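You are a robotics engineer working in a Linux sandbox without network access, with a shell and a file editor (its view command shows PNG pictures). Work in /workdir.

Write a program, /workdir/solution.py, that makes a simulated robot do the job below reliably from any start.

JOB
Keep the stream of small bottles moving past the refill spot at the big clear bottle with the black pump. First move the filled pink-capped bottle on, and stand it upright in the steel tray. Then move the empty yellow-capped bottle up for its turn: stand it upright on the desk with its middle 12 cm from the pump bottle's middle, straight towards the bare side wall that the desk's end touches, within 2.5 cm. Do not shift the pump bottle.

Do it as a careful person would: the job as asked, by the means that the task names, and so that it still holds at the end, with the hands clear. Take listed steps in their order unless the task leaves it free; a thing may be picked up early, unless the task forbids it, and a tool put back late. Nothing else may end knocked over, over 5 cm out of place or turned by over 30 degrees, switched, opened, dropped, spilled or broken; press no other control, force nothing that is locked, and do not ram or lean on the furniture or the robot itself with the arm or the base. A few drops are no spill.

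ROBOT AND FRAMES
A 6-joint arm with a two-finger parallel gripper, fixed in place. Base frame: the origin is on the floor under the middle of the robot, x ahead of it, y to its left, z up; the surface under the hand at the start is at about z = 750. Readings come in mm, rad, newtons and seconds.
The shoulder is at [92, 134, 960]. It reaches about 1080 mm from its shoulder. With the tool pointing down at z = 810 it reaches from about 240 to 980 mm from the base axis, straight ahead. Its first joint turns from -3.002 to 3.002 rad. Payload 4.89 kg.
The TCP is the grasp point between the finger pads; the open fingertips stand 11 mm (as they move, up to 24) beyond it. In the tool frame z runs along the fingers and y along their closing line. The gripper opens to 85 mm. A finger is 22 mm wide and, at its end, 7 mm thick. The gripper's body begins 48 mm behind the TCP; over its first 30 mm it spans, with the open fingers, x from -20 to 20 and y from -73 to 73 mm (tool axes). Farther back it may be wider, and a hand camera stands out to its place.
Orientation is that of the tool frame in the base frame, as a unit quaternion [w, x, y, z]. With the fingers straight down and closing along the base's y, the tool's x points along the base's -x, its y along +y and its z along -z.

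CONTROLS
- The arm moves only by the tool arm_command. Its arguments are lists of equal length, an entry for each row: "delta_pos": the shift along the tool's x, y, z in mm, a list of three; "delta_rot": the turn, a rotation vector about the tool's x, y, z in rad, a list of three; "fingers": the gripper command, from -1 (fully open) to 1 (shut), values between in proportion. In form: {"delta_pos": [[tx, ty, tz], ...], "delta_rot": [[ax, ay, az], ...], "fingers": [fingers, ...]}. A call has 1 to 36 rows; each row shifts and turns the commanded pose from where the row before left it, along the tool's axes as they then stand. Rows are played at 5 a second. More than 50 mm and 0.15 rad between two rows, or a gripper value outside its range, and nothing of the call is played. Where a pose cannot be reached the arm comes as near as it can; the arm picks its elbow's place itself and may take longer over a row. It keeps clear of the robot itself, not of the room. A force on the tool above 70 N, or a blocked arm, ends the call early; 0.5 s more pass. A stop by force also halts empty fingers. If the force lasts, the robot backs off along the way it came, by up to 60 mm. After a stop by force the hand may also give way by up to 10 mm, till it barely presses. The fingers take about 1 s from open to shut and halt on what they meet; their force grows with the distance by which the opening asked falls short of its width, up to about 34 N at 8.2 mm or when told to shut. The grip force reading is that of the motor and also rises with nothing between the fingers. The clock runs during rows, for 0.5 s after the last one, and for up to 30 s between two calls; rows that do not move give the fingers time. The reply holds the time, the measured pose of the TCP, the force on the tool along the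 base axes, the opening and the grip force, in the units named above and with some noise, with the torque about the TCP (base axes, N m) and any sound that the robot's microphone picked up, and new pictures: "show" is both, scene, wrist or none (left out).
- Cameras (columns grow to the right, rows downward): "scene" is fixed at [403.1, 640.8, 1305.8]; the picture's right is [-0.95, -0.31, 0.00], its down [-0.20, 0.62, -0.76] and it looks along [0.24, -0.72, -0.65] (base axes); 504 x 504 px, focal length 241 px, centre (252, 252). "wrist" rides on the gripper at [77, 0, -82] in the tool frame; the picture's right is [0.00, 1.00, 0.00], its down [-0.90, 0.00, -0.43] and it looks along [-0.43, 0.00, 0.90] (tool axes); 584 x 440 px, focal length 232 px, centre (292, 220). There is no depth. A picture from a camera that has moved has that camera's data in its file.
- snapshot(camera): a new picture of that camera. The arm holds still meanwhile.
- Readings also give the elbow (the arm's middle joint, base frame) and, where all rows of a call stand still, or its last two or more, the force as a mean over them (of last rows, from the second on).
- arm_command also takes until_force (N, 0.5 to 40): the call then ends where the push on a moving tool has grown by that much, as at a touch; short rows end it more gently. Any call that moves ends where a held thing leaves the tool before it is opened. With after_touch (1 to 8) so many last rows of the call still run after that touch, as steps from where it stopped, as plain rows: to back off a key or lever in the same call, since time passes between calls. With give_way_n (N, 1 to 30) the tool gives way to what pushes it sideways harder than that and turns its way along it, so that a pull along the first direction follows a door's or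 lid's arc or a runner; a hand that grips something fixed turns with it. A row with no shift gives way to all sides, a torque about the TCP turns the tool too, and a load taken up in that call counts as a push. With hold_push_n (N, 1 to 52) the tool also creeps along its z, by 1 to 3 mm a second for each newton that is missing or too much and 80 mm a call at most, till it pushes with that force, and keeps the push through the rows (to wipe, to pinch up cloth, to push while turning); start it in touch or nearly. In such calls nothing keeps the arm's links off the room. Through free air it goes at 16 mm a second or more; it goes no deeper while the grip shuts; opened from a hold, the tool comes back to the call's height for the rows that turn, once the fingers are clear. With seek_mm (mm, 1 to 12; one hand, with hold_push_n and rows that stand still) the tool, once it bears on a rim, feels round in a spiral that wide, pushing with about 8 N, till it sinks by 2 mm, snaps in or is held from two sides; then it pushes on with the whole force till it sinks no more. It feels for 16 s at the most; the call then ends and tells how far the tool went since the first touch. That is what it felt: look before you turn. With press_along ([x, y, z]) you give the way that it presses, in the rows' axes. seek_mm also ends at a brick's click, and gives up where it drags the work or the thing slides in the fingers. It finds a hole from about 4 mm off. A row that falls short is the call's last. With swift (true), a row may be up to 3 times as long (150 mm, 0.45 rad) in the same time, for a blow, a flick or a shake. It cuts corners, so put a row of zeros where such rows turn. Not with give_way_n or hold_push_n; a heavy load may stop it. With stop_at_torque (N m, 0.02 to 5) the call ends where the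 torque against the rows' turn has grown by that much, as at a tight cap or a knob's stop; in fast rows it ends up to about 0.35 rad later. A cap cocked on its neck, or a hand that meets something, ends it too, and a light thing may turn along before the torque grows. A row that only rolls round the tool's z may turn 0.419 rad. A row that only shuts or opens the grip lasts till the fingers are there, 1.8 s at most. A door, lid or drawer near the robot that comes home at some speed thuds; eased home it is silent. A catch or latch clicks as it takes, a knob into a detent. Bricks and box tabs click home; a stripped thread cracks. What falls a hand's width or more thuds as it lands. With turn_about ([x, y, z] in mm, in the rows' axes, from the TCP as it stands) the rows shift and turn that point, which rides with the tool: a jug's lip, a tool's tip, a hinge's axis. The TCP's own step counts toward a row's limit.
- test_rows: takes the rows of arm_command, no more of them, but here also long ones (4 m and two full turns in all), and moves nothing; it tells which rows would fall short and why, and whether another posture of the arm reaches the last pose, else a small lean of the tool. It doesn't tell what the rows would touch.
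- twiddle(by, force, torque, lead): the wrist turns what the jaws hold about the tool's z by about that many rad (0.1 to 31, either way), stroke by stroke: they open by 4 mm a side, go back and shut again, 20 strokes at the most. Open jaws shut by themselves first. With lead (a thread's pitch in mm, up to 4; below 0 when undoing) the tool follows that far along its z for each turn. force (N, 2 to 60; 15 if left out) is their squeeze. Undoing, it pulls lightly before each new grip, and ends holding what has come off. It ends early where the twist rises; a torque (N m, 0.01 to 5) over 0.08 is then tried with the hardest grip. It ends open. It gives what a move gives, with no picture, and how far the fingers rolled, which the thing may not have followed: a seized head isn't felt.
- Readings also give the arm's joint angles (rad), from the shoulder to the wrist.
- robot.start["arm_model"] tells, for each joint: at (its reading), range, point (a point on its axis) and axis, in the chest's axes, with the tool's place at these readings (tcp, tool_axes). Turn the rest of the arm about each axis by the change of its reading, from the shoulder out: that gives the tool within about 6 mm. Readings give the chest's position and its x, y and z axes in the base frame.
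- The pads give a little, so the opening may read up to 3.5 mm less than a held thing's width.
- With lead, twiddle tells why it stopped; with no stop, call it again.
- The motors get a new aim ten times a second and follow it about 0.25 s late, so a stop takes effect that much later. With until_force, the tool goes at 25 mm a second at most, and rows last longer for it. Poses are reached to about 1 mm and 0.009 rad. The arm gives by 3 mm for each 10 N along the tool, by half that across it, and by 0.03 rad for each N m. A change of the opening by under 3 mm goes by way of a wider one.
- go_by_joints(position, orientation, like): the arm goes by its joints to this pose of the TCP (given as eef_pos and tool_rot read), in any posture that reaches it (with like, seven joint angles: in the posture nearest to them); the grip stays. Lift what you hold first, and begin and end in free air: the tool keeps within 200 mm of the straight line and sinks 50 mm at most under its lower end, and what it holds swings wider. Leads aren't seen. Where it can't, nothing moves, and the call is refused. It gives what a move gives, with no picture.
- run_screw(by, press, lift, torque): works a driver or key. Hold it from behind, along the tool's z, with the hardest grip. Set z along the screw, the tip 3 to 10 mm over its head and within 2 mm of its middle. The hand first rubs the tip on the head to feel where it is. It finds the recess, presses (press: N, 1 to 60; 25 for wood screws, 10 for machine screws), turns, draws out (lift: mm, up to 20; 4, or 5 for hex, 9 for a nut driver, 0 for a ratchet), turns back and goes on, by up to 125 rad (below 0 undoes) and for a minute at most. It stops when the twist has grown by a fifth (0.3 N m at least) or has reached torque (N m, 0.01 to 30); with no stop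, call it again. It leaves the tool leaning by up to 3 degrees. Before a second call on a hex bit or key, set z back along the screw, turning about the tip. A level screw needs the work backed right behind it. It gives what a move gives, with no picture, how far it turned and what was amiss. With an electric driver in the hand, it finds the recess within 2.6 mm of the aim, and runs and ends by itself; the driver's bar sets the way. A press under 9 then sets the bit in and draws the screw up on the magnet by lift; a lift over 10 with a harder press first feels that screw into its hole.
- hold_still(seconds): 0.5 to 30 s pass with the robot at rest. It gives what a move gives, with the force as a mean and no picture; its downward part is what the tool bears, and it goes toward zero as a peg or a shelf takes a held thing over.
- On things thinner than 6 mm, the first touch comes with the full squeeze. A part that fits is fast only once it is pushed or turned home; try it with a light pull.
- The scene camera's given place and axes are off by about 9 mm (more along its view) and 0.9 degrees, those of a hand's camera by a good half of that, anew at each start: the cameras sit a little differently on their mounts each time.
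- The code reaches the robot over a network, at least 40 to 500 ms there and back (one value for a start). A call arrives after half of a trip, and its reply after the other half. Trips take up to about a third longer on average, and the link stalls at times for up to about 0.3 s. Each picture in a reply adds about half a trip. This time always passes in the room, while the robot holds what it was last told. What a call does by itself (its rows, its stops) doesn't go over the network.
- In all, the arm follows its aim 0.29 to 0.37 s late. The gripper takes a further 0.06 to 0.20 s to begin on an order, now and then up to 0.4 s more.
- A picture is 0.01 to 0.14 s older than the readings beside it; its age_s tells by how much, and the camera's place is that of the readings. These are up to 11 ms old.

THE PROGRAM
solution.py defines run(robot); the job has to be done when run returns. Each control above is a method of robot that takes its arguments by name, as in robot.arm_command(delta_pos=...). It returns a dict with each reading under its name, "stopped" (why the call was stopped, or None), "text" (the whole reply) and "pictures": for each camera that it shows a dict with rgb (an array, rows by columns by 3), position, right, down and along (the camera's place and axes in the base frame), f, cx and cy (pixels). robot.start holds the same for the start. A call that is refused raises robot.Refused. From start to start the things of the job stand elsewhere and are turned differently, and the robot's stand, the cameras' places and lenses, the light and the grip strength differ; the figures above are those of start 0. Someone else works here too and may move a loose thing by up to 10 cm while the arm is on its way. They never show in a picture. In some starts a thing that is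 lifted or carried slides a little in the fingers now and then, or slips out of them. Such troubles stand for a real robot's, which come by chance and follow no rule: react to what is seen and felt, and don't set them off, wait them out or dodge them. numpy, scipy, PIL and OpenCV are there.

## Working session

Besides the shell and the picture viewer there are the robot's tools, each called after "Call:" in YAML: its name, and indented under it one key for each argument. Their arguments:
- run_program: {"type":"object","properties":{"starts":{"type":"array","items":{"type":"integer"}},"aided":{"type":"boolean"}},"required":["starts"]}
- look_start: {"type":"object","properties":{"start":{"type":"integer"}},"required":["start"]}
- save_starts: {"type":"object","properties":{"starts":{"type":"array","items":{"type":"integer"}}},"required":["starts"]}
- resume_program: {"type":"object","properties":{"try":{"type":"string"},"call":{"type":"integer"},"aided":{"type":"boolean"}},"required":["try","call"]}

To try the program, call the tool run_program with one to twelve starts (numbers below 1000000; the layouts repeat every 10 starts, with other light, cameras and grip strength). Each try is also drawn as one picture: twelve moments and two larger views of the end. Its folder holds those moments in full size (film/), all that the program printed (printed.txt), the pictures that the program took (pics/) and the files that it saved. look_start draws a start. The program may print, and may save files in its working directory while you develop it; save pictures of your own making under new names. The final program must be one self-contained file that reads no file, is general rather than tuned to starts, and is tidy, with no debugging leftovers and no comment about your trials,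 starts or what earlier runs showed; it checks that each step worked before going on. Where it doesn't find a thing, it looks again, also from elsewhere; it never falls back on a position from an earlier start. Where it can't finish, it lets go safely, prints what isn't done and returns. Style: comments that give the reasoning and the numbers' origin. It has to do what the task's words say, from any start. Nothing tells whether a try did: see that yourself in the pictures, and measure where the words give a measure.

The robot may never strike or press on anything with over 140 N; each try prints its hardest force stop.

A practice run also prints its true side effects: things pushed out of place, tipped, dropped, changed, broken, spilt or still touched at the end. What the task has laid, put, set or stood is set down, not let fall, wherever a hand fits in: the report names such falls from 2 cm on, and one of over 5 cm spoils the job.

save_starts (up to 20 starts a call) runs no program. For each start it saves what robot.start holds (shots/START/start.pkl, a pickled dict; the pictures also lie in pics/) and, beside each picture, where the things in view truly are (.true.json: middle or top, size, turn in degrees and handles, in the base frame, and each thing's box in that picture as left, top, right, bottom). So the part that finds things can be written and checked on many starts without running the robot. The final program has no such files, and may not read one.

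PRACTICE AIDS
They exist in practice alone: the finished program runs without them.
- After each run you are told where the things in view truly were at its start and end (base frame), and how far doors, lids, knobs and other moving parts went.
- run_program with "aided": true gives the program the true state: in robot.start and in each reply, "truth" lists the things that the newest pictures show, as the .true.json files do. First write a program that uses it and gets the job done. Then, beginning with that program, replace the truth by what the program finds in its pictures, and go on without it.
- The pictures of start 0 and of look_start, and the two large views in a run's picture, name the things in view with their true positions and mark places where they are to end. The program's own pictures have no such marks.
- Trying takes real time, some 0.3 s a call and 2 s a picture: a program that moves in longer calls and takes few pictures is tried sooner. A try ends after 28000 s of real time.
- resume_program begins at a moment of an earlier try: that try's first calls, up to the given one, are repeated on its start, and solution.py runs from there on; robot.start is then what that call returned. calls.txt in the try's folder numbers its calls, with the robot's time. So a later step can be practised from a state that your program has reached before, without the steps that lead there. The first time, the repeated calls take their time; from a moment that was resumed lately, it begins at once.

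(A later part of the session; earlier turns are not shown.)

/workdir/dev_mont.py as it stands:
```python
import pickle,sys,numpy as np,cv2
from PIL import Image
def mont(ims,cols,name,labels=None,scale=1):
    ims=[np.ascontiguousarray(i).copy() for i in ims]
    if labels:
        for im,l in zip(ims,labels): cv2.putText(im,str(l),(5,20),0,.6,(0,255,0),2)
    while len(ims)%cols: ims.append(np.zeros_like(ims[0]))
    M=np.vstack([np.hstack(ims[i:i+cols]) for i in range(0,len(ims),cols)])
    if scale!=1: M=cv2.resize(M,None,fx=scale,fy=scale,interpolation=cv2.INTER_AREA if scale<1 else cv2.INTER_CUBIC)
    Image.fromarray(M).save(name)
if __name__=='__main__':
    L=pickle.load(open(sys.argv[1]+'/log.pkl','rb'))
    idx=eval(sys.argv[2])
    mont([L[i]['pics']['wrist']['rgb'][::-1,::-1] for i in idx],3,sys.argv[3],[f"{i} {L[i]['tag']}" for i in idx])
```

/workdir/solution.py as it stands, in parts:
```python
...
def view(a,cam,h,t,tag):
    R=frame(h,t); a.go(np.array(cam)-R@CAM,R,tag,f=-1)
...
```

```bash
cd /workdir; cat > dev_moved.py <<'E'
import pickle,glob,sys,numpy as np
for d in sorted(glob.glob(sys.argv[1])):
    L=pickle.load(open(d+'/log.pkl','rb'))
    out=[]
    for n in('pink-capped travel bottle','tall yellow-capped travel bottle','steel tray','lens solution bottle'):
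        prev=None
        for i,e in enumerate(L):
            t=e['truth'].get(n)
            if not t: continue
            c=np.array(t['centre'])
            held=e['width']<45
            if prev is not None and not held and not pheld and np.linalg.norm(c-prev)>2.5: out.append((n[:11],i,e['tag'],(c-prev).tolist(),t['tilt']))
            if held and np.linalg.norm(c-e['p'])<40 and (t['tilt']>1): out.append((n[:11],i,e['tag'],'tilt',t['tilt'],np.round(c-e['p']).tolist()))
            prev=c;pheld=held
    print(d,out)
E
python3 dev_moved.py 'runs/00[34]_*'; python3 dev_mont.py runs/004_start10 "[1,2,3,9,13,14,15,16,17]" pics/t1.png; python3 dev_mont.py runs/004_start2 "[1,2,3,9,13,14,4,5,6]" pics/t2.png
```

```text
runs/003_start0 []
runs/003_start7 []
runs/004_start1 []
runs/004_start10 []
runs/004_start11 []
runs/004_start12 [('pink-capped', 10, 'over', 'tilt', 4, [-4.0, -1.0, -7.0])]
runs/004_start17 []
runs/004_start2 []
runs/004_start3 []
runs/004_start4 []
runs/004_start5 [('pink-capped', 9, 'via', 'tilt', 2, [-2.0, -1.0, -16.0]), ('pink-capped', 10, 'over', 'tilt', 3, [-1.0, -0.0, -16.0])]
runs/004_start6 []
runs/004_start8 []
runs/004_start9 []
```

View /workdir/pics/t1.png

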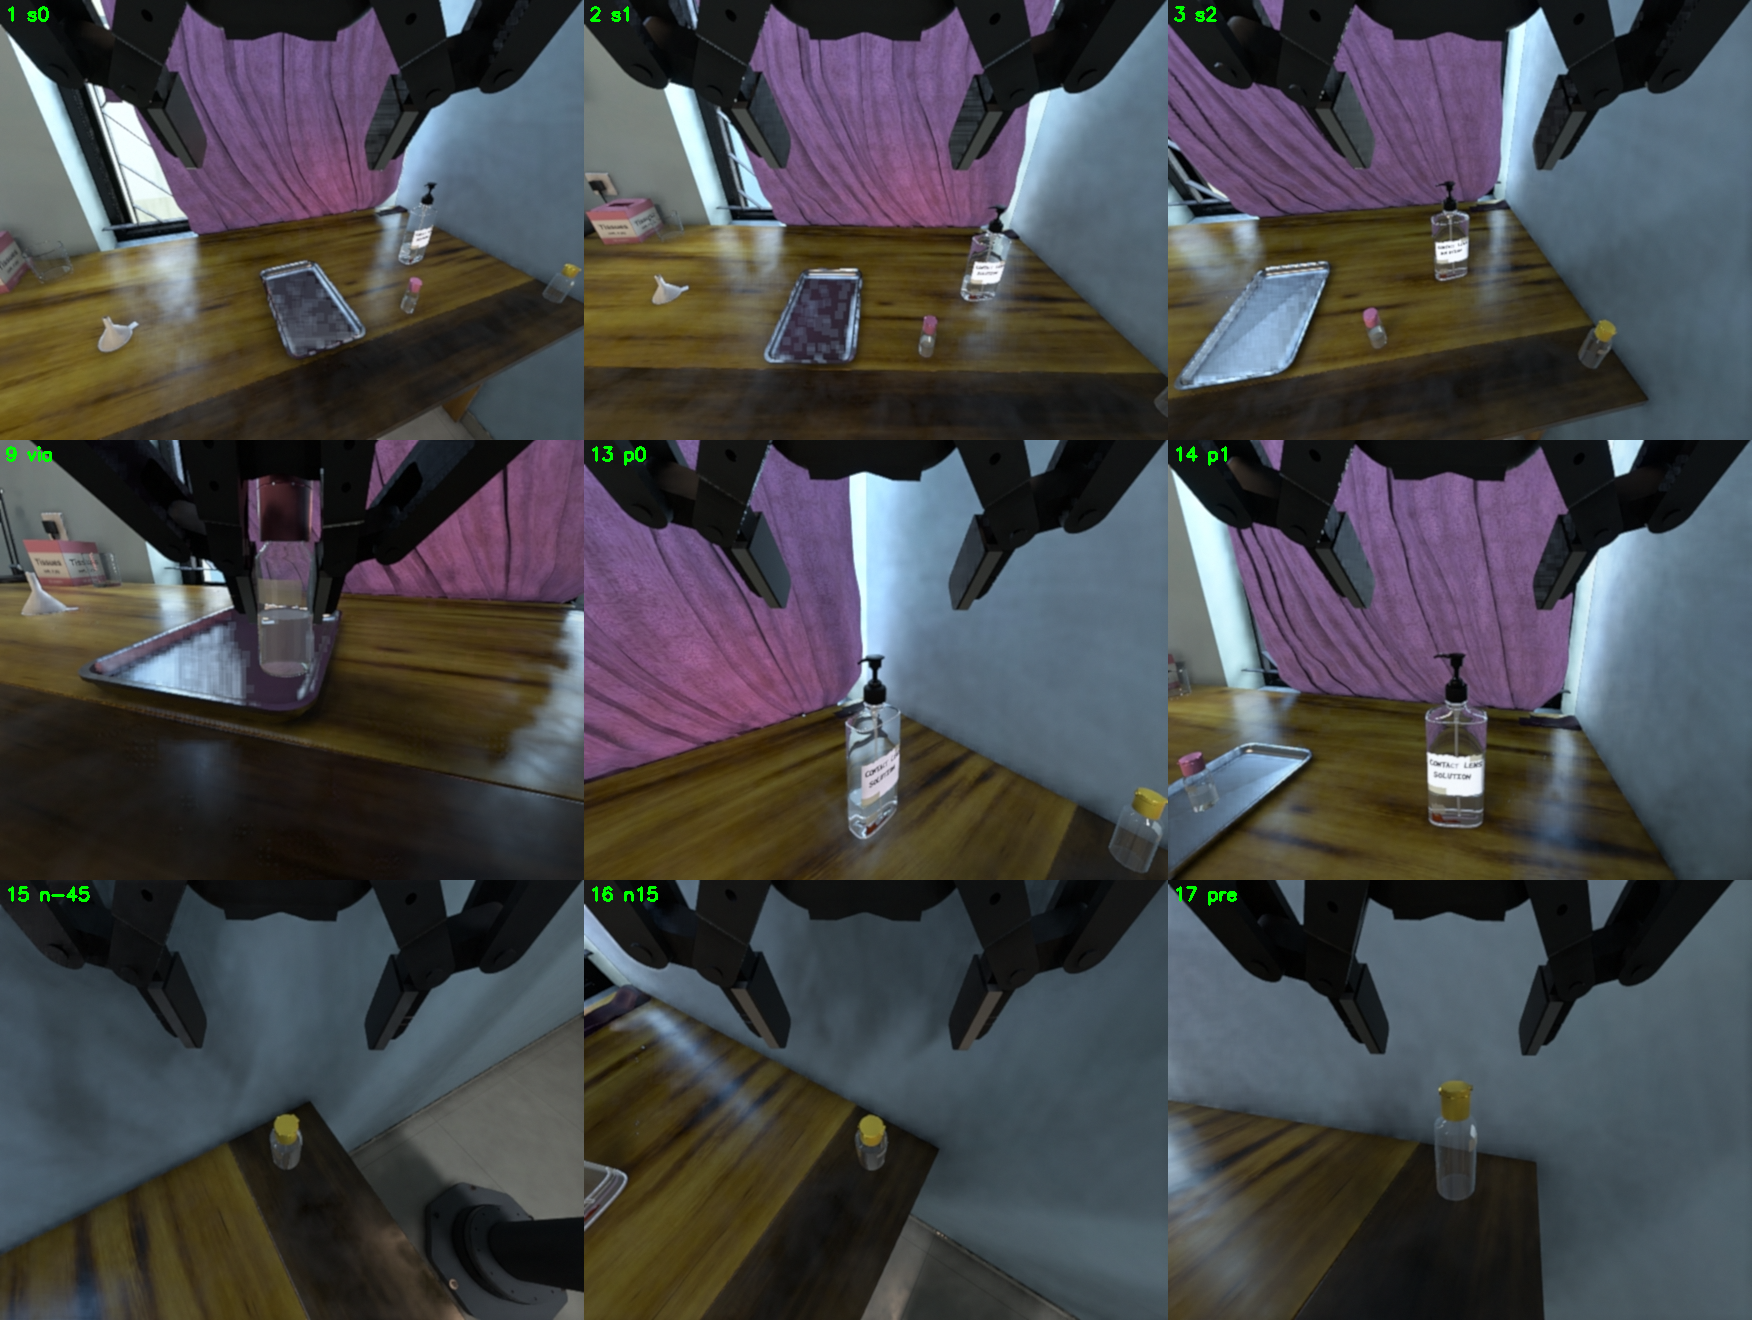

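View /workdir/pics/t2.png

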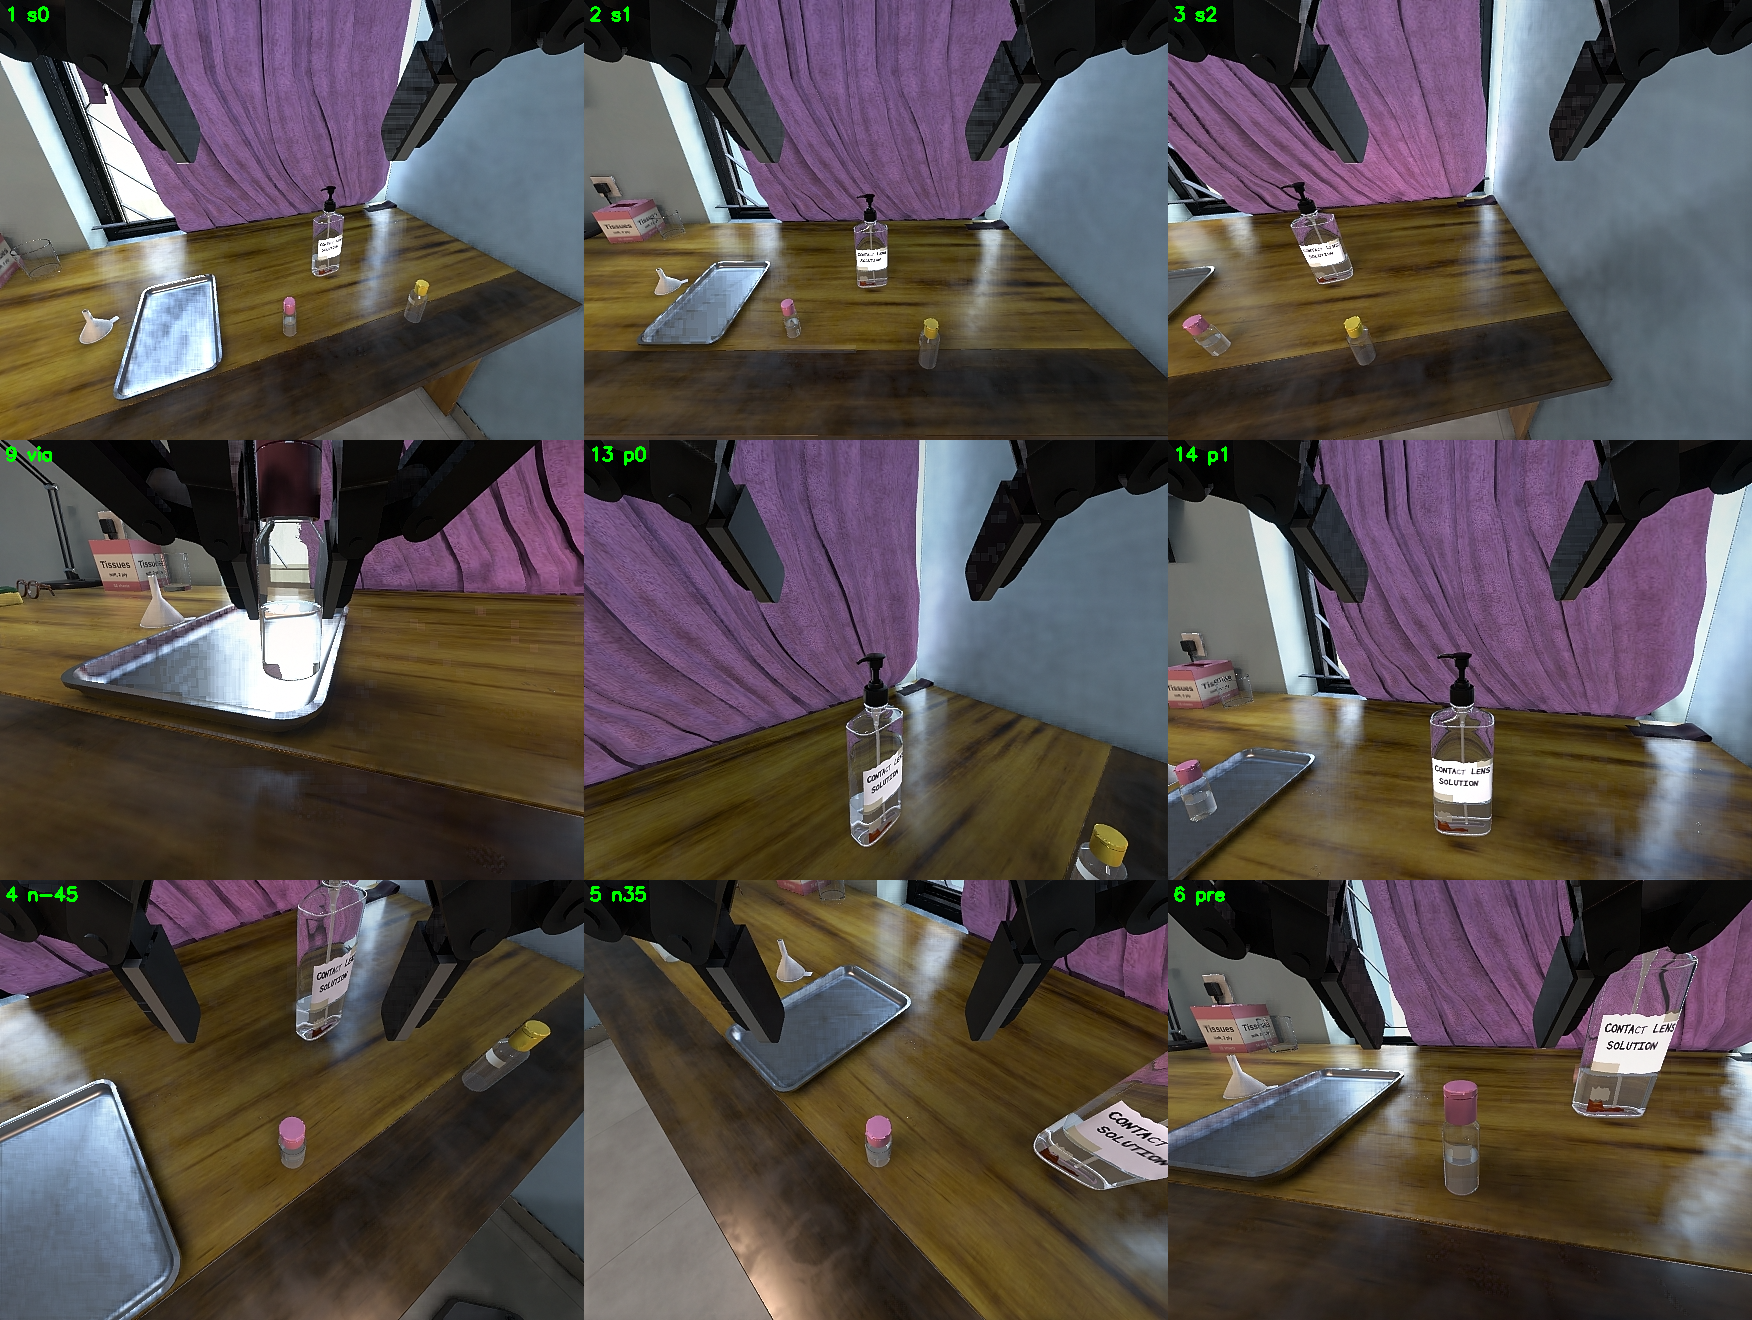

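```bash
cd /workdir; cat > dev_data.py <<'E'
import pickle,glob,numpy as np,cv2
np.set_printoptions(precision=1,suppress=True,linewidth=200)
PINK,YEL,TRAY,PUMP='pink-capped travel bottle','tall yellow-capped travel bottle','steel tray','lens solution bottle'
def logs(pat='runs/004_*'):
    for d in sorted(glob.glob(pat)):
        yield d.split('start')[-1],pickle.load(open(d+'/log.pkl','rb'))
def proj(c,P):
    d=np.asarray(P)-c['position'];z=d@c['along']
    return np.array([c['cx']+c['f']*(d@c['right'])/z,c['cy']+c['f']*(d@c['down'])/z]),z
E
cat > dev_col.py <<'E'
from dev_data import *
from dev_mont import mont
import matplotlib
E
cat > dev_col.py <<'E'
from dev_data import *
from dev_mont import mont
ims=[];hs=[]
for n,L in logs():
    for idx,name in((1,PINK),(3,PINK),(4,PINK),(6,PINK),(12,PINK),(1,YEL),(3,YEL),(15,YEL),(16,YEL),(17,YEL),(24,YEL)):
        e=L[min(idx,len(L)-1)];c=e['pics']['wrist']
        P=np.array(e['truth'][name]['centre'])+[0,0,37 if name==PINK else 43]
        uv,z=proj(c,P)
        s=int(45*232/z)
        p=cv2.getRectSubPix(c['rgb'],(2*s,2*s),tuple(map(float,uv)))
        ims.append(cv2.resize(p,(110,110),interpolation=cv2.INTER_CUBIC)[::-1,::-1])
mont(ims,11,'pics/t1.png')
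E
python3 dev_col.py
```

```text
(no output)
```

View /workdir/pics/t1.png

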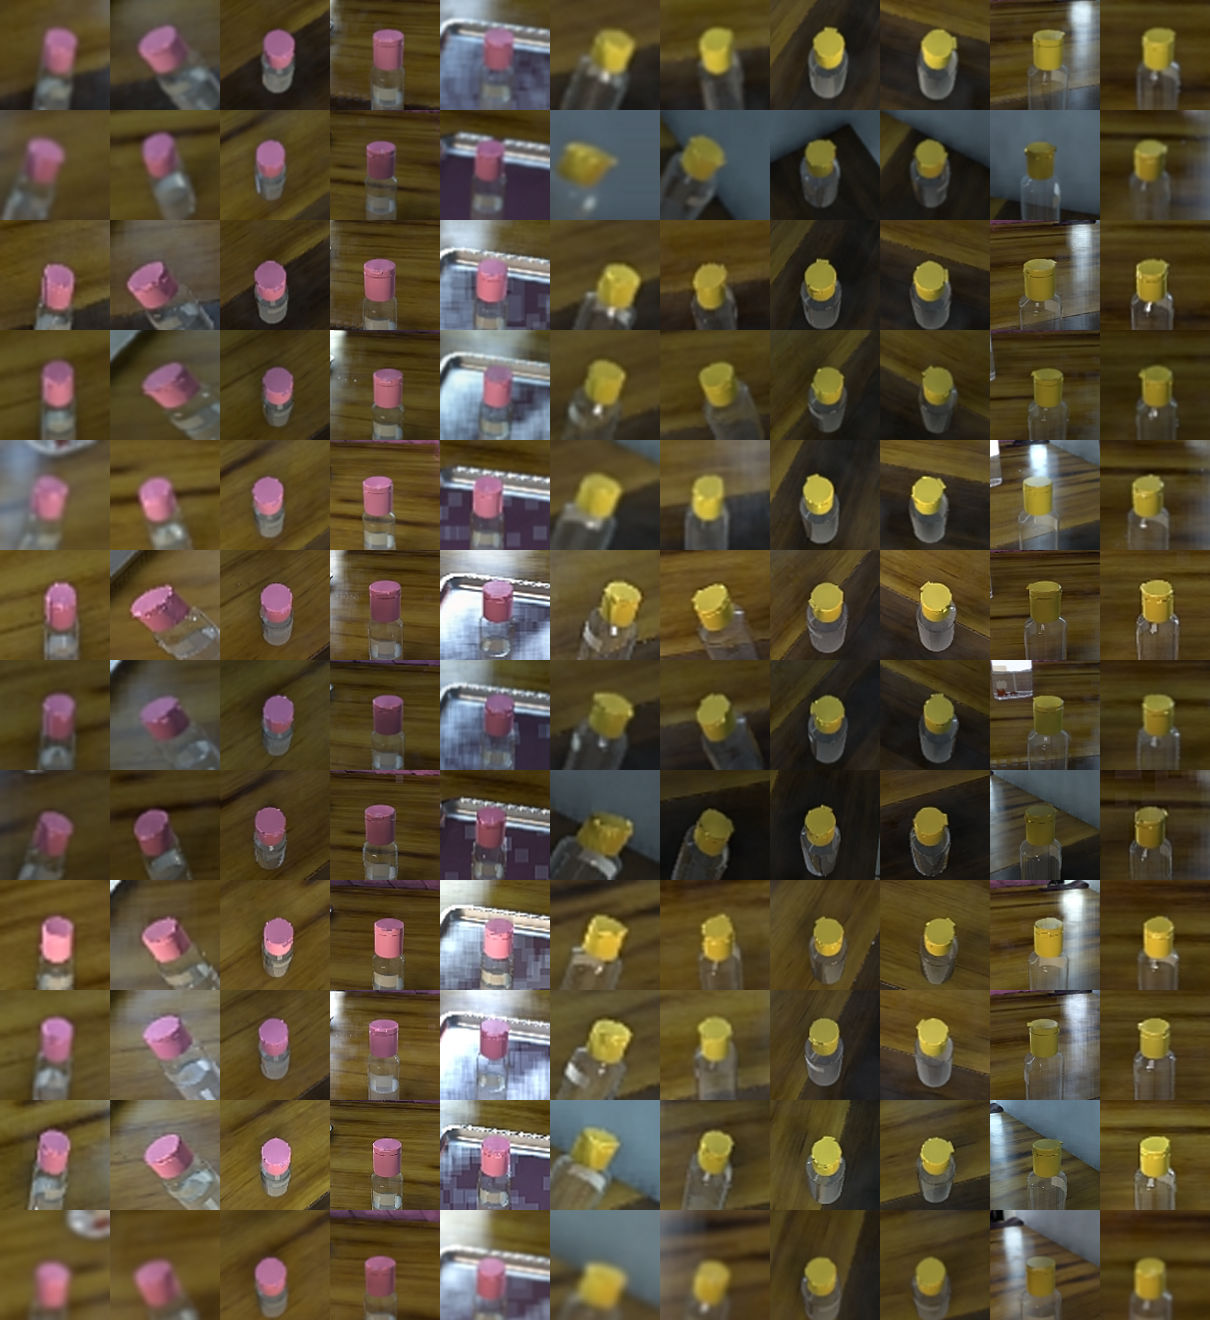

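```bash
cd /workdir; cat > percep.py <<'E'
import cv2
import numpy as np
from scipy.optimize import least_squares
from scipy.spatial.transform import Rotation

DESK = 750.0
UP = np.array([0.0, 0.0, 1.0])

def unit(v):
    return v / np.linalg.norm(v, axis=-1, keepdims=True)

class View:
    def __init__(self, picture, mount, width=85):
        self.mount = mount
        self.given_place = np.array(picture["position"], float)
        self.given_axes = np.column_stack([picture[k] for k in ("right", "down", "along")])
        self.f = picture["f"]
        self.centre = np.array([picture["cx"], picture["cy"]]) - 0.5
        rgb = cv2.GaussianBlur(picture["rgb"].astype(np.float32) / 255, (0, 0), 0.7)
        light, a, b = cv2.split(cv2.cvtColor(rgb, cv2.COLOR_RGB2Lab))
        red, green, blue = cv2.split(rgb)
        self.layers = {
            "pink": a - 0.2 * b,
            "yellow": b - 0.5 * a,
            "light": np.log(rgb.max(axis=2) + 0.05),
            "white": np.log(rgb.min(axis=2) + 0.05),
            "wood": (red + green - 2 * blue) / (red + green + 2 * blue + 0.08),
        }
        rows, cols = np.indices(light.shape)
        side = np.abs(cols - picture["cx"])
        free = rows < 252
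        if width > 60: free |= (side < 50) & (rows < 330)
        else: free |= (side > 75) & (rows < 300)
        for k in self.layers:
            self.layers[k] = np.where(free, self.layers[k], np.nan).astype(np.float32)

    def pose(self, mount=None):
        mount = self.mount if mount is None else mount
        return (self.given_place + self.given_axes @ mount[:3],
                self.given_axes @ Rotation.from_rotvec(mount[3:]).as_matrix())

    def project(self, points, mount=None):
        place, axes = self.pose(mount)
        local = (points - place) @ axes
        return self.centre + self.f * local[..., :2] / np.maximum(local[..., 2:], 1.0)

    def sample(self, layer, points):
        pixels = self.project(points).astype(np.float32)
        return cv2.remap(self.layers[layer], pixels, None, cv2.INTER_LINEAR,
                         borderMode=cv2.BORDER_CONSTANT, borderValue=np.nan)

    def facing(self, points):
        sight = unit(points - self.pose()[0])
        side = unit(np.cross(sight, UP))
        return side, np.cross(side, sight)

def grid(low, high, z, step):
    x, y = np.meshgrid(np.arange(low[0], high[0], step), np.arange(low[1], high[1], step), indexing="ij")
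    return np.dstack([x, y, np.full_like(x, z, dtype=float)]).astype(float)

def cap_contrast(view, colour, points):
    side, rise = view.facing(points)
    def ring(rx, ry, n):
        return np.array([view.sample(colour, points + rx * np.cos(t) * side + ry * np.sin(t) * rise)
                         for t in np.arange(n) * 2 * np.pi / n])
    inner, outer = ring(6, 7, 6), np.sort(ring(18, 23, 12), axis=0)
    return (inner.mean(0) + inner.min(0)) / 2 - outer[-3:].mean(0)

def cap_pixel(view, colour, point):
    side, rise = view.facing(point)
    steps = np.arange(-26, 26.1, 0.5)
    s, r = np.meshgrid(steps, steps)
    patch_points = point + s[..., None] * side + r[..., None] * rise
    patch = view.sample(colour, patch_points)
    radius = np.hypot(s / 19, r / 23)
    inside, around = np.median(patch[radius < 0.4]), np.nanpercentile(patch[(radius > 1) & (radius < 1.15)], 75)
    mask = ((patch > around + 0.4 * (inside - around)) & (radius < 1.1)).astype(np.uint8)
    mask = cv2.morphologyEx(mask, cv2.MORPH_CLOSE, np.ones((5, 5), np.uint8))
    mask = cv2.morphologyEx(mask, cv2.MORPH_OPEN, cv2.getStructuringElement(cv2.MORPH_ELLIPSE, (21, 21)))
    if not mask.any(): return None,0
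    return view.project(patch_points[mask > 0].mean(0)), mask.sum() / 4
E
cat > dev_t1.py <<'E'
from dev_data import *
from percep import *
import time
obs={}
for n,L in logs():
    line=[];obs[n]=[]
    for name,col,z,idx in((PINK,'pink',827,(1,2,3,4,5,6,12)),(YEL,'yellow',840,(1,2,3,15,16,17,23))):
        for i in idx:
            e=L[i];v=View(e['pics']['wrist'],np.zeros(6))
            T=np.array(e['truth'][name]['centre']);T[2]+=37 if col=='pink' else 43
            G=grid((480,-620),(1120,600),z,4) if i<4 else grid(T[:2]-150,T[:2]+150,z,2)
            S=np.nan_to_num(cap_contrast(v,col,G),nan=-99)
            near=np.linalg.norm(G[...,:2]-T[:2],axis=2)<45
            a=np.where(near,S,-99);k=np.unravel_index(a.argmax(),a.shape)
            line.append('%3.0f/%-3.0f'%(a.max(),np.where(near,-99,S).max()))
            if a.max()>4:
                uv,area=cap_pixel(v,col,G[k])
                if uv is not None: obs[n].append((col,i,e['tag'],v.given_place,v.given_axes,uv,T,area,a.max()))
        line.append('|')
    print(n.ljust(3),' '.join(line))
pickle.dump(obs,open('obs.pkl','wb'))
E
time python3 dev_t1.py
```

```text
1    28/4    27/9    25/6    30/1    29/0    29/2    22/1   |  32/5    32/6    27/4    48/3    33/2    32/3    29/3   |
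10   25/3    24/5    28/6    33/1    32/2    23/2    17/1   |  47/10  -99/6    42/8    41/1    40/1    36/3    20/5   |
11   33/7    31/7    25/6    29/1    28/1    31/2    27/1   |  33/6    28/6    24/7    45/2    36/2    20/3    26/5   |
12   29/4    26/5    26/5    30/2    28/1    32/2    25/1   |  28/5    20/3    24/6    30/2    23/2    19/2    24/4   |
17   27/2    30/7    32/3    35/2    34/2    31/3    20/1   |  31/6    32/5    29/7    56/1    39/3    34/3    29/7   |
2    33/4    29/3    26/6    33/1    34/1    24/2    22/1   |  28/7    16/4    24/5    33/3    29/3    10/3    24/6   |
3    25/3    25/2    22/4    29/1    29/1    21/1    17/1   |  21/7    18/4    21/8    39/3    22/2    10/3    20/3   |
4    23/2    25/6    21/7    29/2    29/1    22/2    17/1   |  35/8     6/4    31/7    42/2    39/2    16/2    19/6   |
5    32/5    32/3    29/3    33/2    32/2    34/3    25/2   |  33/6    36/3    25/8    30/2    22/2    32/3    32/8   |
6    32/3    35/5    30/6    35/1    35/1    29/1    23/2   |  32/9    31/5    21/5    29/2    27/3    19/6    25/4   |
8    33/7    33/9    30/10   39/2    34/1    32/2    24/1   |  44/10   30/5    32/8    31/4    33/4    26/7    30/3   |
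9    28/3    29/3    26/3    33/1    33/2    27/1    23/1   |  39/32   27/4    26/4    30/2    29/2    29/6    24/7   |
real	0m27.154s
user	0m25.320s
sys	0m0.800s
```

```bash
cd /workdir; cat > dev_t2.py <<'E'
from dev_data import *
from percep import *
obs=pickle.load(open('obs.pkl','rb'))
def pr(o,m,P,f=231.8):
    pl=o[3]+o[4]@m[:3];ax=o[4]@Rotation.from_rotvec(m[3:6]).as_matrix()
    l=(P-pl)@ax;return np.array([291.5,219.5])+f*l[:2]/l[2],l[2]
mounts={}
for n,O in obs.items():
    def res(m): return np.concatenate([pr(o,m,o[6]+[0,0,m[7] if o[0]=='pink' else m[8]],231.8+m[6])[0]-o[5] for o in O]+[m[7:]*.2])
    r=least_squares(res,np.zeros(9),loss='soft_l1');m=r.x
    mounts[n]=m
    s='%-3s'%n+str(m[:3])+str(np.degrees(m[3:6]))+str(m[6:])+' rms %.2f max %.1f'%(np.std(r.fun),np.abs(r.fun).max())
    for use in((1,2,3,4,5),(1,2,3,4,5,6)):
        U=[o for o in O if o[1] in use]
        def res(x):
            out=[]
            for o in U:
                P=np.r_[x[6:8],827] if o[0]=='pink' else np.r_[x[8:10],840]
                uv,z=pr(o,x,P);out+=list((uv-o[5])/np.hypot(.4,.7*232/z))
            return np.r_[out,x[:3]/[4,4,6],x[3:6]/.007]
        tp=[o for o in O if o[0]=='pink'][0][6][:2];ty=[o for o in O if o[0]=='yellow'][0][6][:2]
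        x=least_squares(res,np.r_[np.zeros(6),tp,ty],loss='soft_l1').x
        s+=' | '+str(x[6:8]-tp)+str(x[8:]-ty)
    print(s)
    print('      area',[int(o[7]) for o in O])
pickle.dump(mounts,open('mounts.pkl','wb'))
E
python3 dev_t2.py
```

```text
1  [ 2.4 -4.9 -6.3][ 0.5 -0.1 -0.1][ 7.3 -2.2 -3. ] rms 0.52 max 1.1 | [-1.2  0. ][-1.1  0.7] | [-1.  -0.1][-1.   0.5]
      area [804, 821, 788, 679, 680, 849, 772, 695, 742, 718, 705, 677, 659, 726]
10 [-2.9 -5.  -7.8][ 0.3 -0.3 -0.5][ 2.  -1.5 -1.8] rms 0.40 max 1.4 | [-0.3  0.3][-0.4  1.4] | [-0.2  0.3][-0.2  1.2]
      area [753, 772, 739, 612, 590, 782, 695, 659, 708, 629, 638, 732, 658]
11 [-6.1  2.1  1.3][0.1 0.4 0.1][ 6.6 -1.9 -2.3] rms 0.47 max 1.3 | [-1.3  0.7][-0.5  0.9] | [-1.2  0.6][-0.4  0.8]
      area [749, 758, 739, 660, 666, 678, 750, 733, 758, 650, 681, 658, 582, 683]
12 [  2.8   2.8 -10.2][ 0.7 -0.3  0.1][ 4.9 -2.2 -0.8] rms 0.37 max 0.8 | [-0.7  0.1][1.6 1.3] | [-0.5 -0. ][1.6 1.2]
      area [791, 759, 733, 603, 603, 620, 663, 714, 687, 665, 582, 574, 568, 677]
17 [-6.  -1.3 -8.3][ 0.  -0.2  0.4][ 5.2 -2.4 -3.2] rms 0.79 max 3.4 | [-1.   0.4][-0.1  0.8] | [-0.9  0.3][0.1 0.7]
      area [748, 770, 756, 633, 610, 724, 709, 740, 693, 718, 671, 630, 478, 653]
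2  [-1.6 -2.8 -2.9][0.3 0.4 0.4][ 8.  -0.5  0. ] rms 0.51 max 1.3 | [-1.   0.9][0.9 2.2] | [-0.8  0.9][0.9 2. ]
      area [762, 740, 756, 672, 665, 851, 759, 717, 718, 637, 673, 630, 868, 761]
3  [ 2.6 -2.3  2.6][ 0.1 -0.2  0.2][ 0.9 -2.1 -1.4] rms 0.42 max 1.3 | [ 0.2 -0.4][2.3 0.9] | [ 0.3 -0.4][2.3 0.7]
      area [752, 701, 693, 636, 610, 794, 740, 751, 646, 573, 664, 611, 703, 670]
4  [-3.2 -4.1  5.8][-0.4 -0.3 -0.1][ 1.2 -2.5 -4.4] rms 0.50 max 1.6 | [-0.4  0.9][0.1 0.4] | [-0.2  0.9][0.2 0.2]
      area [724, 724, 733, 641, 637, 787, 699, 666, 676, 700, 656, 669, 556, 665]
5  [ 3.9  1.  -8.8][ 0.2 -0.4  0.1][ 4.6 -2.6 -3.7] rms 0.80 max 3.5 | [ 0.  -0.1][1.1 0.3] | [ 0.1 -0.1][1.2 0.2]
      area [810, 763, 747, 631, 607, 607, 714, 724, 659, 666, 600, 592, 392, 629]
6  [-2.5 -7.7 -8.7][0.2 0.2 0. ][ 5.4 -2.9 -3.6] rms 0.67 max 2.4 | [-0.6 -0.2][0.1 1. ] | [-0.3 -0.3][0.4 0.9]
      area [768, 757, 724, 633, 624, 808, 678, 737, 716, 661, 609, 597, 556, 666]
8  [2.  1.6 0.3][ 0.6 -0.4  0.3][-1.  -2.2 -2.7] rms 0.38 max 0.8 | [0.  0.7][ 0.9 -0.5] | [0.2 0.6][ 1.1 -0.6]
      area [741, 733, 690, 578, 582, 629, 719, 675, 684, 696, 575, 575, 630, 639]
9  [-3.3  4.5 -1.3][-0.5 -0.2  0.1][ 2.2 -2.9 -5. ] rms 0.77 max 2.9 | [-1.3  0.2][-0.  -0.1] | [-1.2  0.3][ 0.1 -0.2]
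      area [733, 762, 734, 615, 602, 657, 660, 680, 662, 734, 579, 569, 372, 585]
```

```bash
cd /workdir; cat > dev_t2b.py <<'E'
from dev_data import *
from percep import *
obs=pickle.load(open('obs.pkl','rb'))
def pr(o,m,P,f=231.8,k=0):
    pl=o[3]+o[4]@m[:3];ax=o[4]@Rotation.from_rotvec(m[3:6]).as_matrix()
    l=(P-pl)@ax;u=l[:2]/l[2];return np.array([291.5,219.5])+f*u*(1+k*u@u),l[2]
mounts={}
for n,O in obs.items():
    O=[o for o in O if o[2]!='pre']
    s='%-3s'%n
    for uf,uk in((0,0),(1,0),(1,1)):
        def res(m): return np.concatenate([pr(o,m,o[6]+[0,0,-1],231.8+m[6]*uf,m[7]*uk)[0]-o[5] for o in O]+[m[6:]*1e-3])
        r=least_squares(res,np.zeros(8),loss='soft_l1');m=r.x
        if not uf: mounts[n]=m[:6]
        s+=' | %s f%.1f k%.3f rms %.2f'%(m[:3],m[6],m[7],np.std(r.fun))
    print(s)
pickle.dump(mounts,open('mounts.pkl','wb'))
E
python3 dev_t2b.py
cat >> percep.py <<'E'

def pump_contrast(view, points):
    """points on the desk"""
    side, _ = view.facing(points + 975 * UP - DESK * UP)
    def light(spots):
        return np.array([view.sample("light", points + s * side + h * UP) for s, h in spots])
    dark = light([(-8, 207), (8, 207), (0, 213), (-8, 219), (8, 219), (0, 228), (0, 247)])
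    beside = light([(s * r, h) for s in (-1, 1) for r, h in ((23, 208), (23, 220), (18, 235))] + [(0, 268)])
    return np.sort(beside, axis=0)[:4].mean(0) + 0*beside.sum(0) - np.sort(dark, axis=0)[-4:].mean(0)

def label_contrast(view, points):
    side, _ = view.facing(points + 85 * UP)
    front = np.cross(side, UP)
    def white(spots):
        return np.array([view.sample("white", points + s * side + h * UP + 21*front) for s, h in spots])
    paper = white([(s, h) for s in (-16, 0, 16) for h in (65,80,95)])
    beside = white([(s*55, h) for s in (-1, 1) for h in (65,95)]+[(0,130),(0,150)])
    return np.median(paper,axis=0)-np.median(beside,axis=0)
E
cat > dev_t3.py <<'E'
from dev_data import *
from percep import *
from dev_mont import mont
M=pickle.load(open('mounts.pkl','rb'))
ims=[]
for n,L in logs():
    for i in (2,13,14,20):
        e=L[i];v=View(e['pics']['wrist'],M[n]);T=np.array(e['truth'][PUMP]['centre']);T[2]=750
        side,_=v.facing(T+225*UP)
        s,h=np.meshgrid(np.arange(-60,60,.75),np.arange(280,0,-.75))
        px=v.project(T+s[...,None]*side+h[...,None]*UP).astype(np.float32)
        im=cv2.remap(e['pics']['wrist']['rgb'],px,None,cv2.INTER_CUBIC)
        for hh in range(0,280,20): im[int((280-hh)/.75)-1,:12 if hh%100 else 30]=(0,255,0)
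        im[::6,80]=(255,0,0)
        ims.append(im)
mont(ims[:24],12,'pics/t1.png')
E
python3 dev_t3.py
```

```text
1   | [ 2.  -6.5  5.3] f0.0 k0.000 rms 0.44 | [ 2.8 -5.  -7.1] f6.9 k0.000 rms 0.40 | [ 2.7 -5.1 -6.8] f6.5 k0.002 rms 0.40
10  | [-3.1 -5.4 -5. ] f0.0 k0.000 rms 0.42 | [-2.7 -5.1 -8.3] f2.0 k0.000 rms 0.41 | [-2.8 -4.9 -9.1] f2.7 k-0.001 rms 0.41
11  | [-6.   0.4 11.6] f0.0 k0.000 rms 0.42 | [-5.6  2.3 -0.5] f7.0 k0.000 rms 0.36 | [-5.7  2.3 -0.4] f6.9 k0.001 rms 0.36
12  | [ 2.2  1.3 -2.1] f0.0 k0.000 rms 0.48 | [  2.5   2.6 -10.3] f4.7 k0.000 rms 0.46 | [  2.5   2.7 -10.3] f4.7 k0.000 rms 0.46
17  | [-6.2 -2.5  0.5] f0.0 k0.000 rms 0.44 | [-6.  -1.6 -6. ] f3.5 k0.000 rms 0.41 | [-5.9 -1.6 -6.7] f3.2 k0.005 rms 0.40
2   | [-1.7 -4.8 11.3] f0.0 k0.000 rms 0.59 | [-1.3 -2.4 -4.5] f9.3 k0.000 rms 0.56 | [-1.6 -2.4 -5.4] f9.1 k0.003 rms 0.56
3   | [ 2.7 -2.6  3.4] f0.0 k0.000 rms 0.47 | [ 2.7 -2.7  3.7] f-0.2 k0.000 rms 0.47 | [ 2.9 -2.5  2.7] f1.4 k-0.007 rms 0.46
4   | [-3.4 -4.1  5.2] f0.0 k0.000 rms 0.30 | [-3.3 -4.   4.2] f0.8 k0.000 rms 0.29 | [-3.2 -4.   3.6] f1.0 k0.001 rms 0.29
5   | [ 3.9 -0.3 -1.1] f0.0 k0.000 rms 0.31 | [ 4.1  0.2 -5.1] f2.0 k0.000 rms 0.30 | [ 4.1  0.2 -5.1] f1.9 k0.000 rms 0.30
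6   | [-3.1 -8.8 -0.5] f0.0 k0.000 rms 0.43 | [-2.9 -8.4 -4.7] f2.3 k0.000 rms 0.42 | [-3.1 -8.5 -4.1] f0.8 k0.007 rms 0.41
8   | [ 2.   1.7 -2.8] f0.0 k0.000 rms 0.31 | [1.8 1.3 0.1] f-1.7 k0.000 rms 0.30 | [ 1.8  1.4 -0.7] f-2.1 k0.004 rms 0.29
9   | [-3.5  4.2  1. ] f0.0 k0.000 rms 0.42 | [-3.4  4.7 -2.4] f1.6 k0.000 rms 0.41 | [-3.4  4.6 -2.3] f2.2 k-0.004 rms 0.41
```

View /workdir/pics/t1.png

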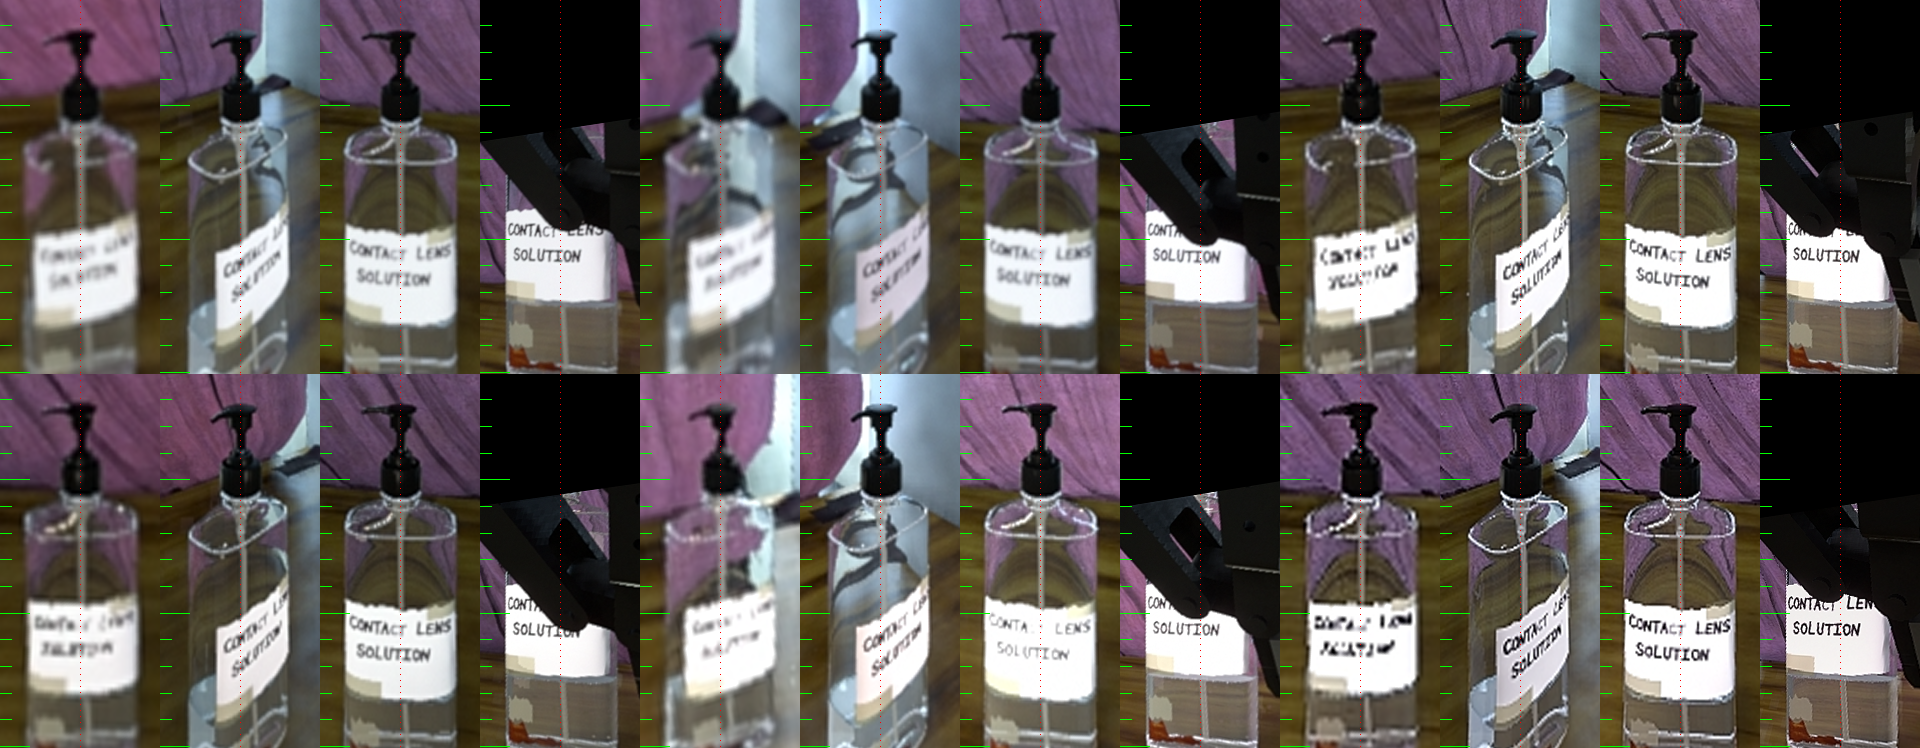

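```bash
cd /workdir; python3 - <<'E'
s=open('percep.py').read()
s=s[:s.index('def pump_contrast')]
s+='''
def upright_contrast(view, layer, feet, inside, outside, forward=0):
    side, _ = view.facing(feet)
    feet = feet + forward * np.cross(side, UP)
    def worse_half(spots, sign):
        values = np.sort([sign * view.sample(layer, feet + s * side + h * UP) for s, h in spots], axis=0)
        return np.where(np.isnan(values[-1]), np.nan, values[:(len(spots) + 1) // 2].mean(0))
    return worse_half(inside, 1) + worse_half(outside, -1)

def mirrored(*spots):
    return sorted({(sign * s, h) for s, h in spots for sign in (-1, 1)})

def pump_contrast(view, feet):
    return upright_contrast(view, "dark", feet, mirrored((9, 196), (9, 210), (0, 203), (0, 220), (0, 231), (5, 247)),
                            mirrored((21, 197), (21, 211), (15, 231), (0, 264), (0, 180)))

def label_contrast(view, feet):
    return upright_contrast(view, "white", feet, mirrored((30, 74), (15, 74), (0, 61), (0, 74)),
                            mirrored((48, 74), (25, 48), (12, 48)), forward=21)

def best(points, scores, least=2):
    scores = np.array(scores)
    seen = np.isfinite(scores).sum(0)
    total = np.nansum(scores, axis=0) / np.maximum(seen, least)
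    total = cv2.GaussianBlur(total, (0, 0), 0.8)
    k = np.unravel_index(total.argmax(), total.shape)
    return points[k], total[k], total

TRAY = np.array([270., 170.])
def find_tray(views, low, high, yaws, step=4):
    points = grid(np.array(low) - 180, np.array(high) + 180, DESK + 18, step)
    maps = np.array([np.clip(v.sample("wood", points), 0.0, 0.2) for v in views])
    seen = np.isfinite(maps).sum(0).astype(np.float32)
    wood = np.nansum(maps, axis=0) / 0.2
    n = int(176 / step)
    gx, gy = np.meshgrid(*[np.arange(-n, n + 1) * step] * 2, indexing="ij")
    found = (-np.inf,)
    for yaw in yaws:
        c, s = np.cos(np.radians(yaw)), np.sin(np.radians(yaw))
        local = (c * gx + s * gy, c * gy - s * gx)
        sides = []
        for axis in (0, 1):
            along = np.abs(local[1 - axis]) < TRAY[1 - axis] / 2 - 20
            for sign in (-1, 1):
                beyond = sign * local[axis] - TRAY[axis] / 2
                means = []
                for band in ((beyond > 0) & (beyond < 16), (beyond < 0) & (beyond > -16)):
                    kernel = (band & along).astype(np.float32)
                    kernel /= kernel.sum()
                    cover = cv2.filter2D(seen, -1, kernel)
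                    means.append(np.where(cover > 0.3, cv2.filter2D(wood, -1, kernel) / np.maximum(cover, 0.3), np.nan))
                sides.append(np.nan_to_num(means[0] - means[1])[n:-n, n:-n])
        score = np.sqrt(np.maximum(sides, 0)).mean(0) ** 2
        k = np.unravel_index(score.argmax(), score.shape)
        if score[k] > found[0]:
            found = (score[k], points[n:-n, n:-n][k], yaw, score)
    return found

def find_wall(views):
    found = (-np.inf,)
    distance, along = np.meshgrid(np.arange(250, 900, 2.0), np.arange(-230, 231, 6.0), indexing="ij")
    for angle in np.radians(np.arange(-120, -60, 0.5)):
        normal = np.array([np.cos(angle), np.sin(angle), 0])
        points = [850, 0, DESK] + distance[..., None] * normal + along[..., None] * np.cross(UP, normal)
        wood = np.array([v.sample("wood", points) for v in views])
        step = np.clip(wood[:, :-4] - wood[:, 4:], -0.2, 0.2)
        score = (np.nansum(step, axis=0) / np.maximum(np.isfinite(step).sum(0), 1)).mean(1)
        k = score.argmax()
        if score[k] > found[0]:
            found = (score[k], normal, normal @ points[k + 2, 0], score)
    return found
'''
s=s.replace('"light": np.log(','"dark": -np.log(')
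open('percep.py','w').write(s)
E
cat > dev_t4.py <<'E'
from dev_data import *
from percep import *
import time
M=pickle.load(open('mounts.pkl','rb'))
def second(G,total,p,r=60): return total[np.linalg.norm(G[...,:2]-p[:2],axis=2)>r].max()
for n,L in logs():
    T=np.array(L[3]['truth'][PUMP]['centre']);TT=np.array(L[12]['truth'][TRAY]['centre'])
    V=lambda idx,m=None:[View(L[i]['pics']['wrist'],M[n] if m is None else m,L[i]['width']) for i in idx]
    s='%-3s'%n
    G=grid((560,-560),(1150,600),750,4)
    for m in(np.zeros(6),None):
        p,sc,tot=best(G,[pump_contrast(v,G) for v in V((1,2,3),m)]);s+=' pump %s %.2f/%.2f'%((p-T)[:2],sc,second(G,tot,p))
    G=grid(T[:2]-150.5,T[:2]+150,750,2)
    p,sc,tot=best(G,[pump_contrast(v,G) for v in V((13,14))]);s+=' near %s %.2f/%.2f'%((p-T)[:2],sc,second(G,tot,p))
    p,sc,tot=best(G,[label_contrast(v,G) for v in V((20,))],1);s+=' label %s %.2f/%.2f'%((p-T)[:2],sc,second(G,tot,p))
    print(s)
    t=time.time()
    sc,p,yaw,tot=find_tray(V((1,2,3),np.zeros(6)),(560,-560),(1150,700),range(-90,90,6))
    s='    tray %s %d %.2f t%.1f'%((p-TT)[:2],yaw,sc,time.time()-t)
    sc,p,yaw,tot=find_tray(V((9,)),TT[:2]-120,TT[:2]+120,range(-18,19,3));s+=' via %s %d %.2f'%((p-TT)[:2],yaw,sc)
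    sc,p,yaw,tot=find_tray(V((12,)),TT[:2]-120,TT[:2]+120,range(-18,19,3));s+=' back %s %d %.2f'%((p-TT)[:2],yaw,sc)
    for m in(np.zeros(6),None):
        t=time.time();sc,nn,d,_=find_wall(V((1,2,3),m));s+=' wall %.1f y%.0f %.2f t%.1f'%(np.degrees(np.arctan2(nn[1],nn[0])),(d-850*nn[0])/nn[1],sc,time.time()-t)
    print(s)
E
time python3 dev_t4.py
```

```text
Traceback (most recent call last):
  File "/workdir/dev_t4.py", line 7, in <module>
    T=np.array(L[3]['truth'][PUMP]['centre']);TT=np.array(L[12]['truth'][TRAY]['centre'])
                                                          ~~~~~~~~~~~~~~^^^^^^
TypeError: unhashable type: 'numpy.ndarray'

real	0m1.006s
user	0m1.104s
sys	0m0.112s
```

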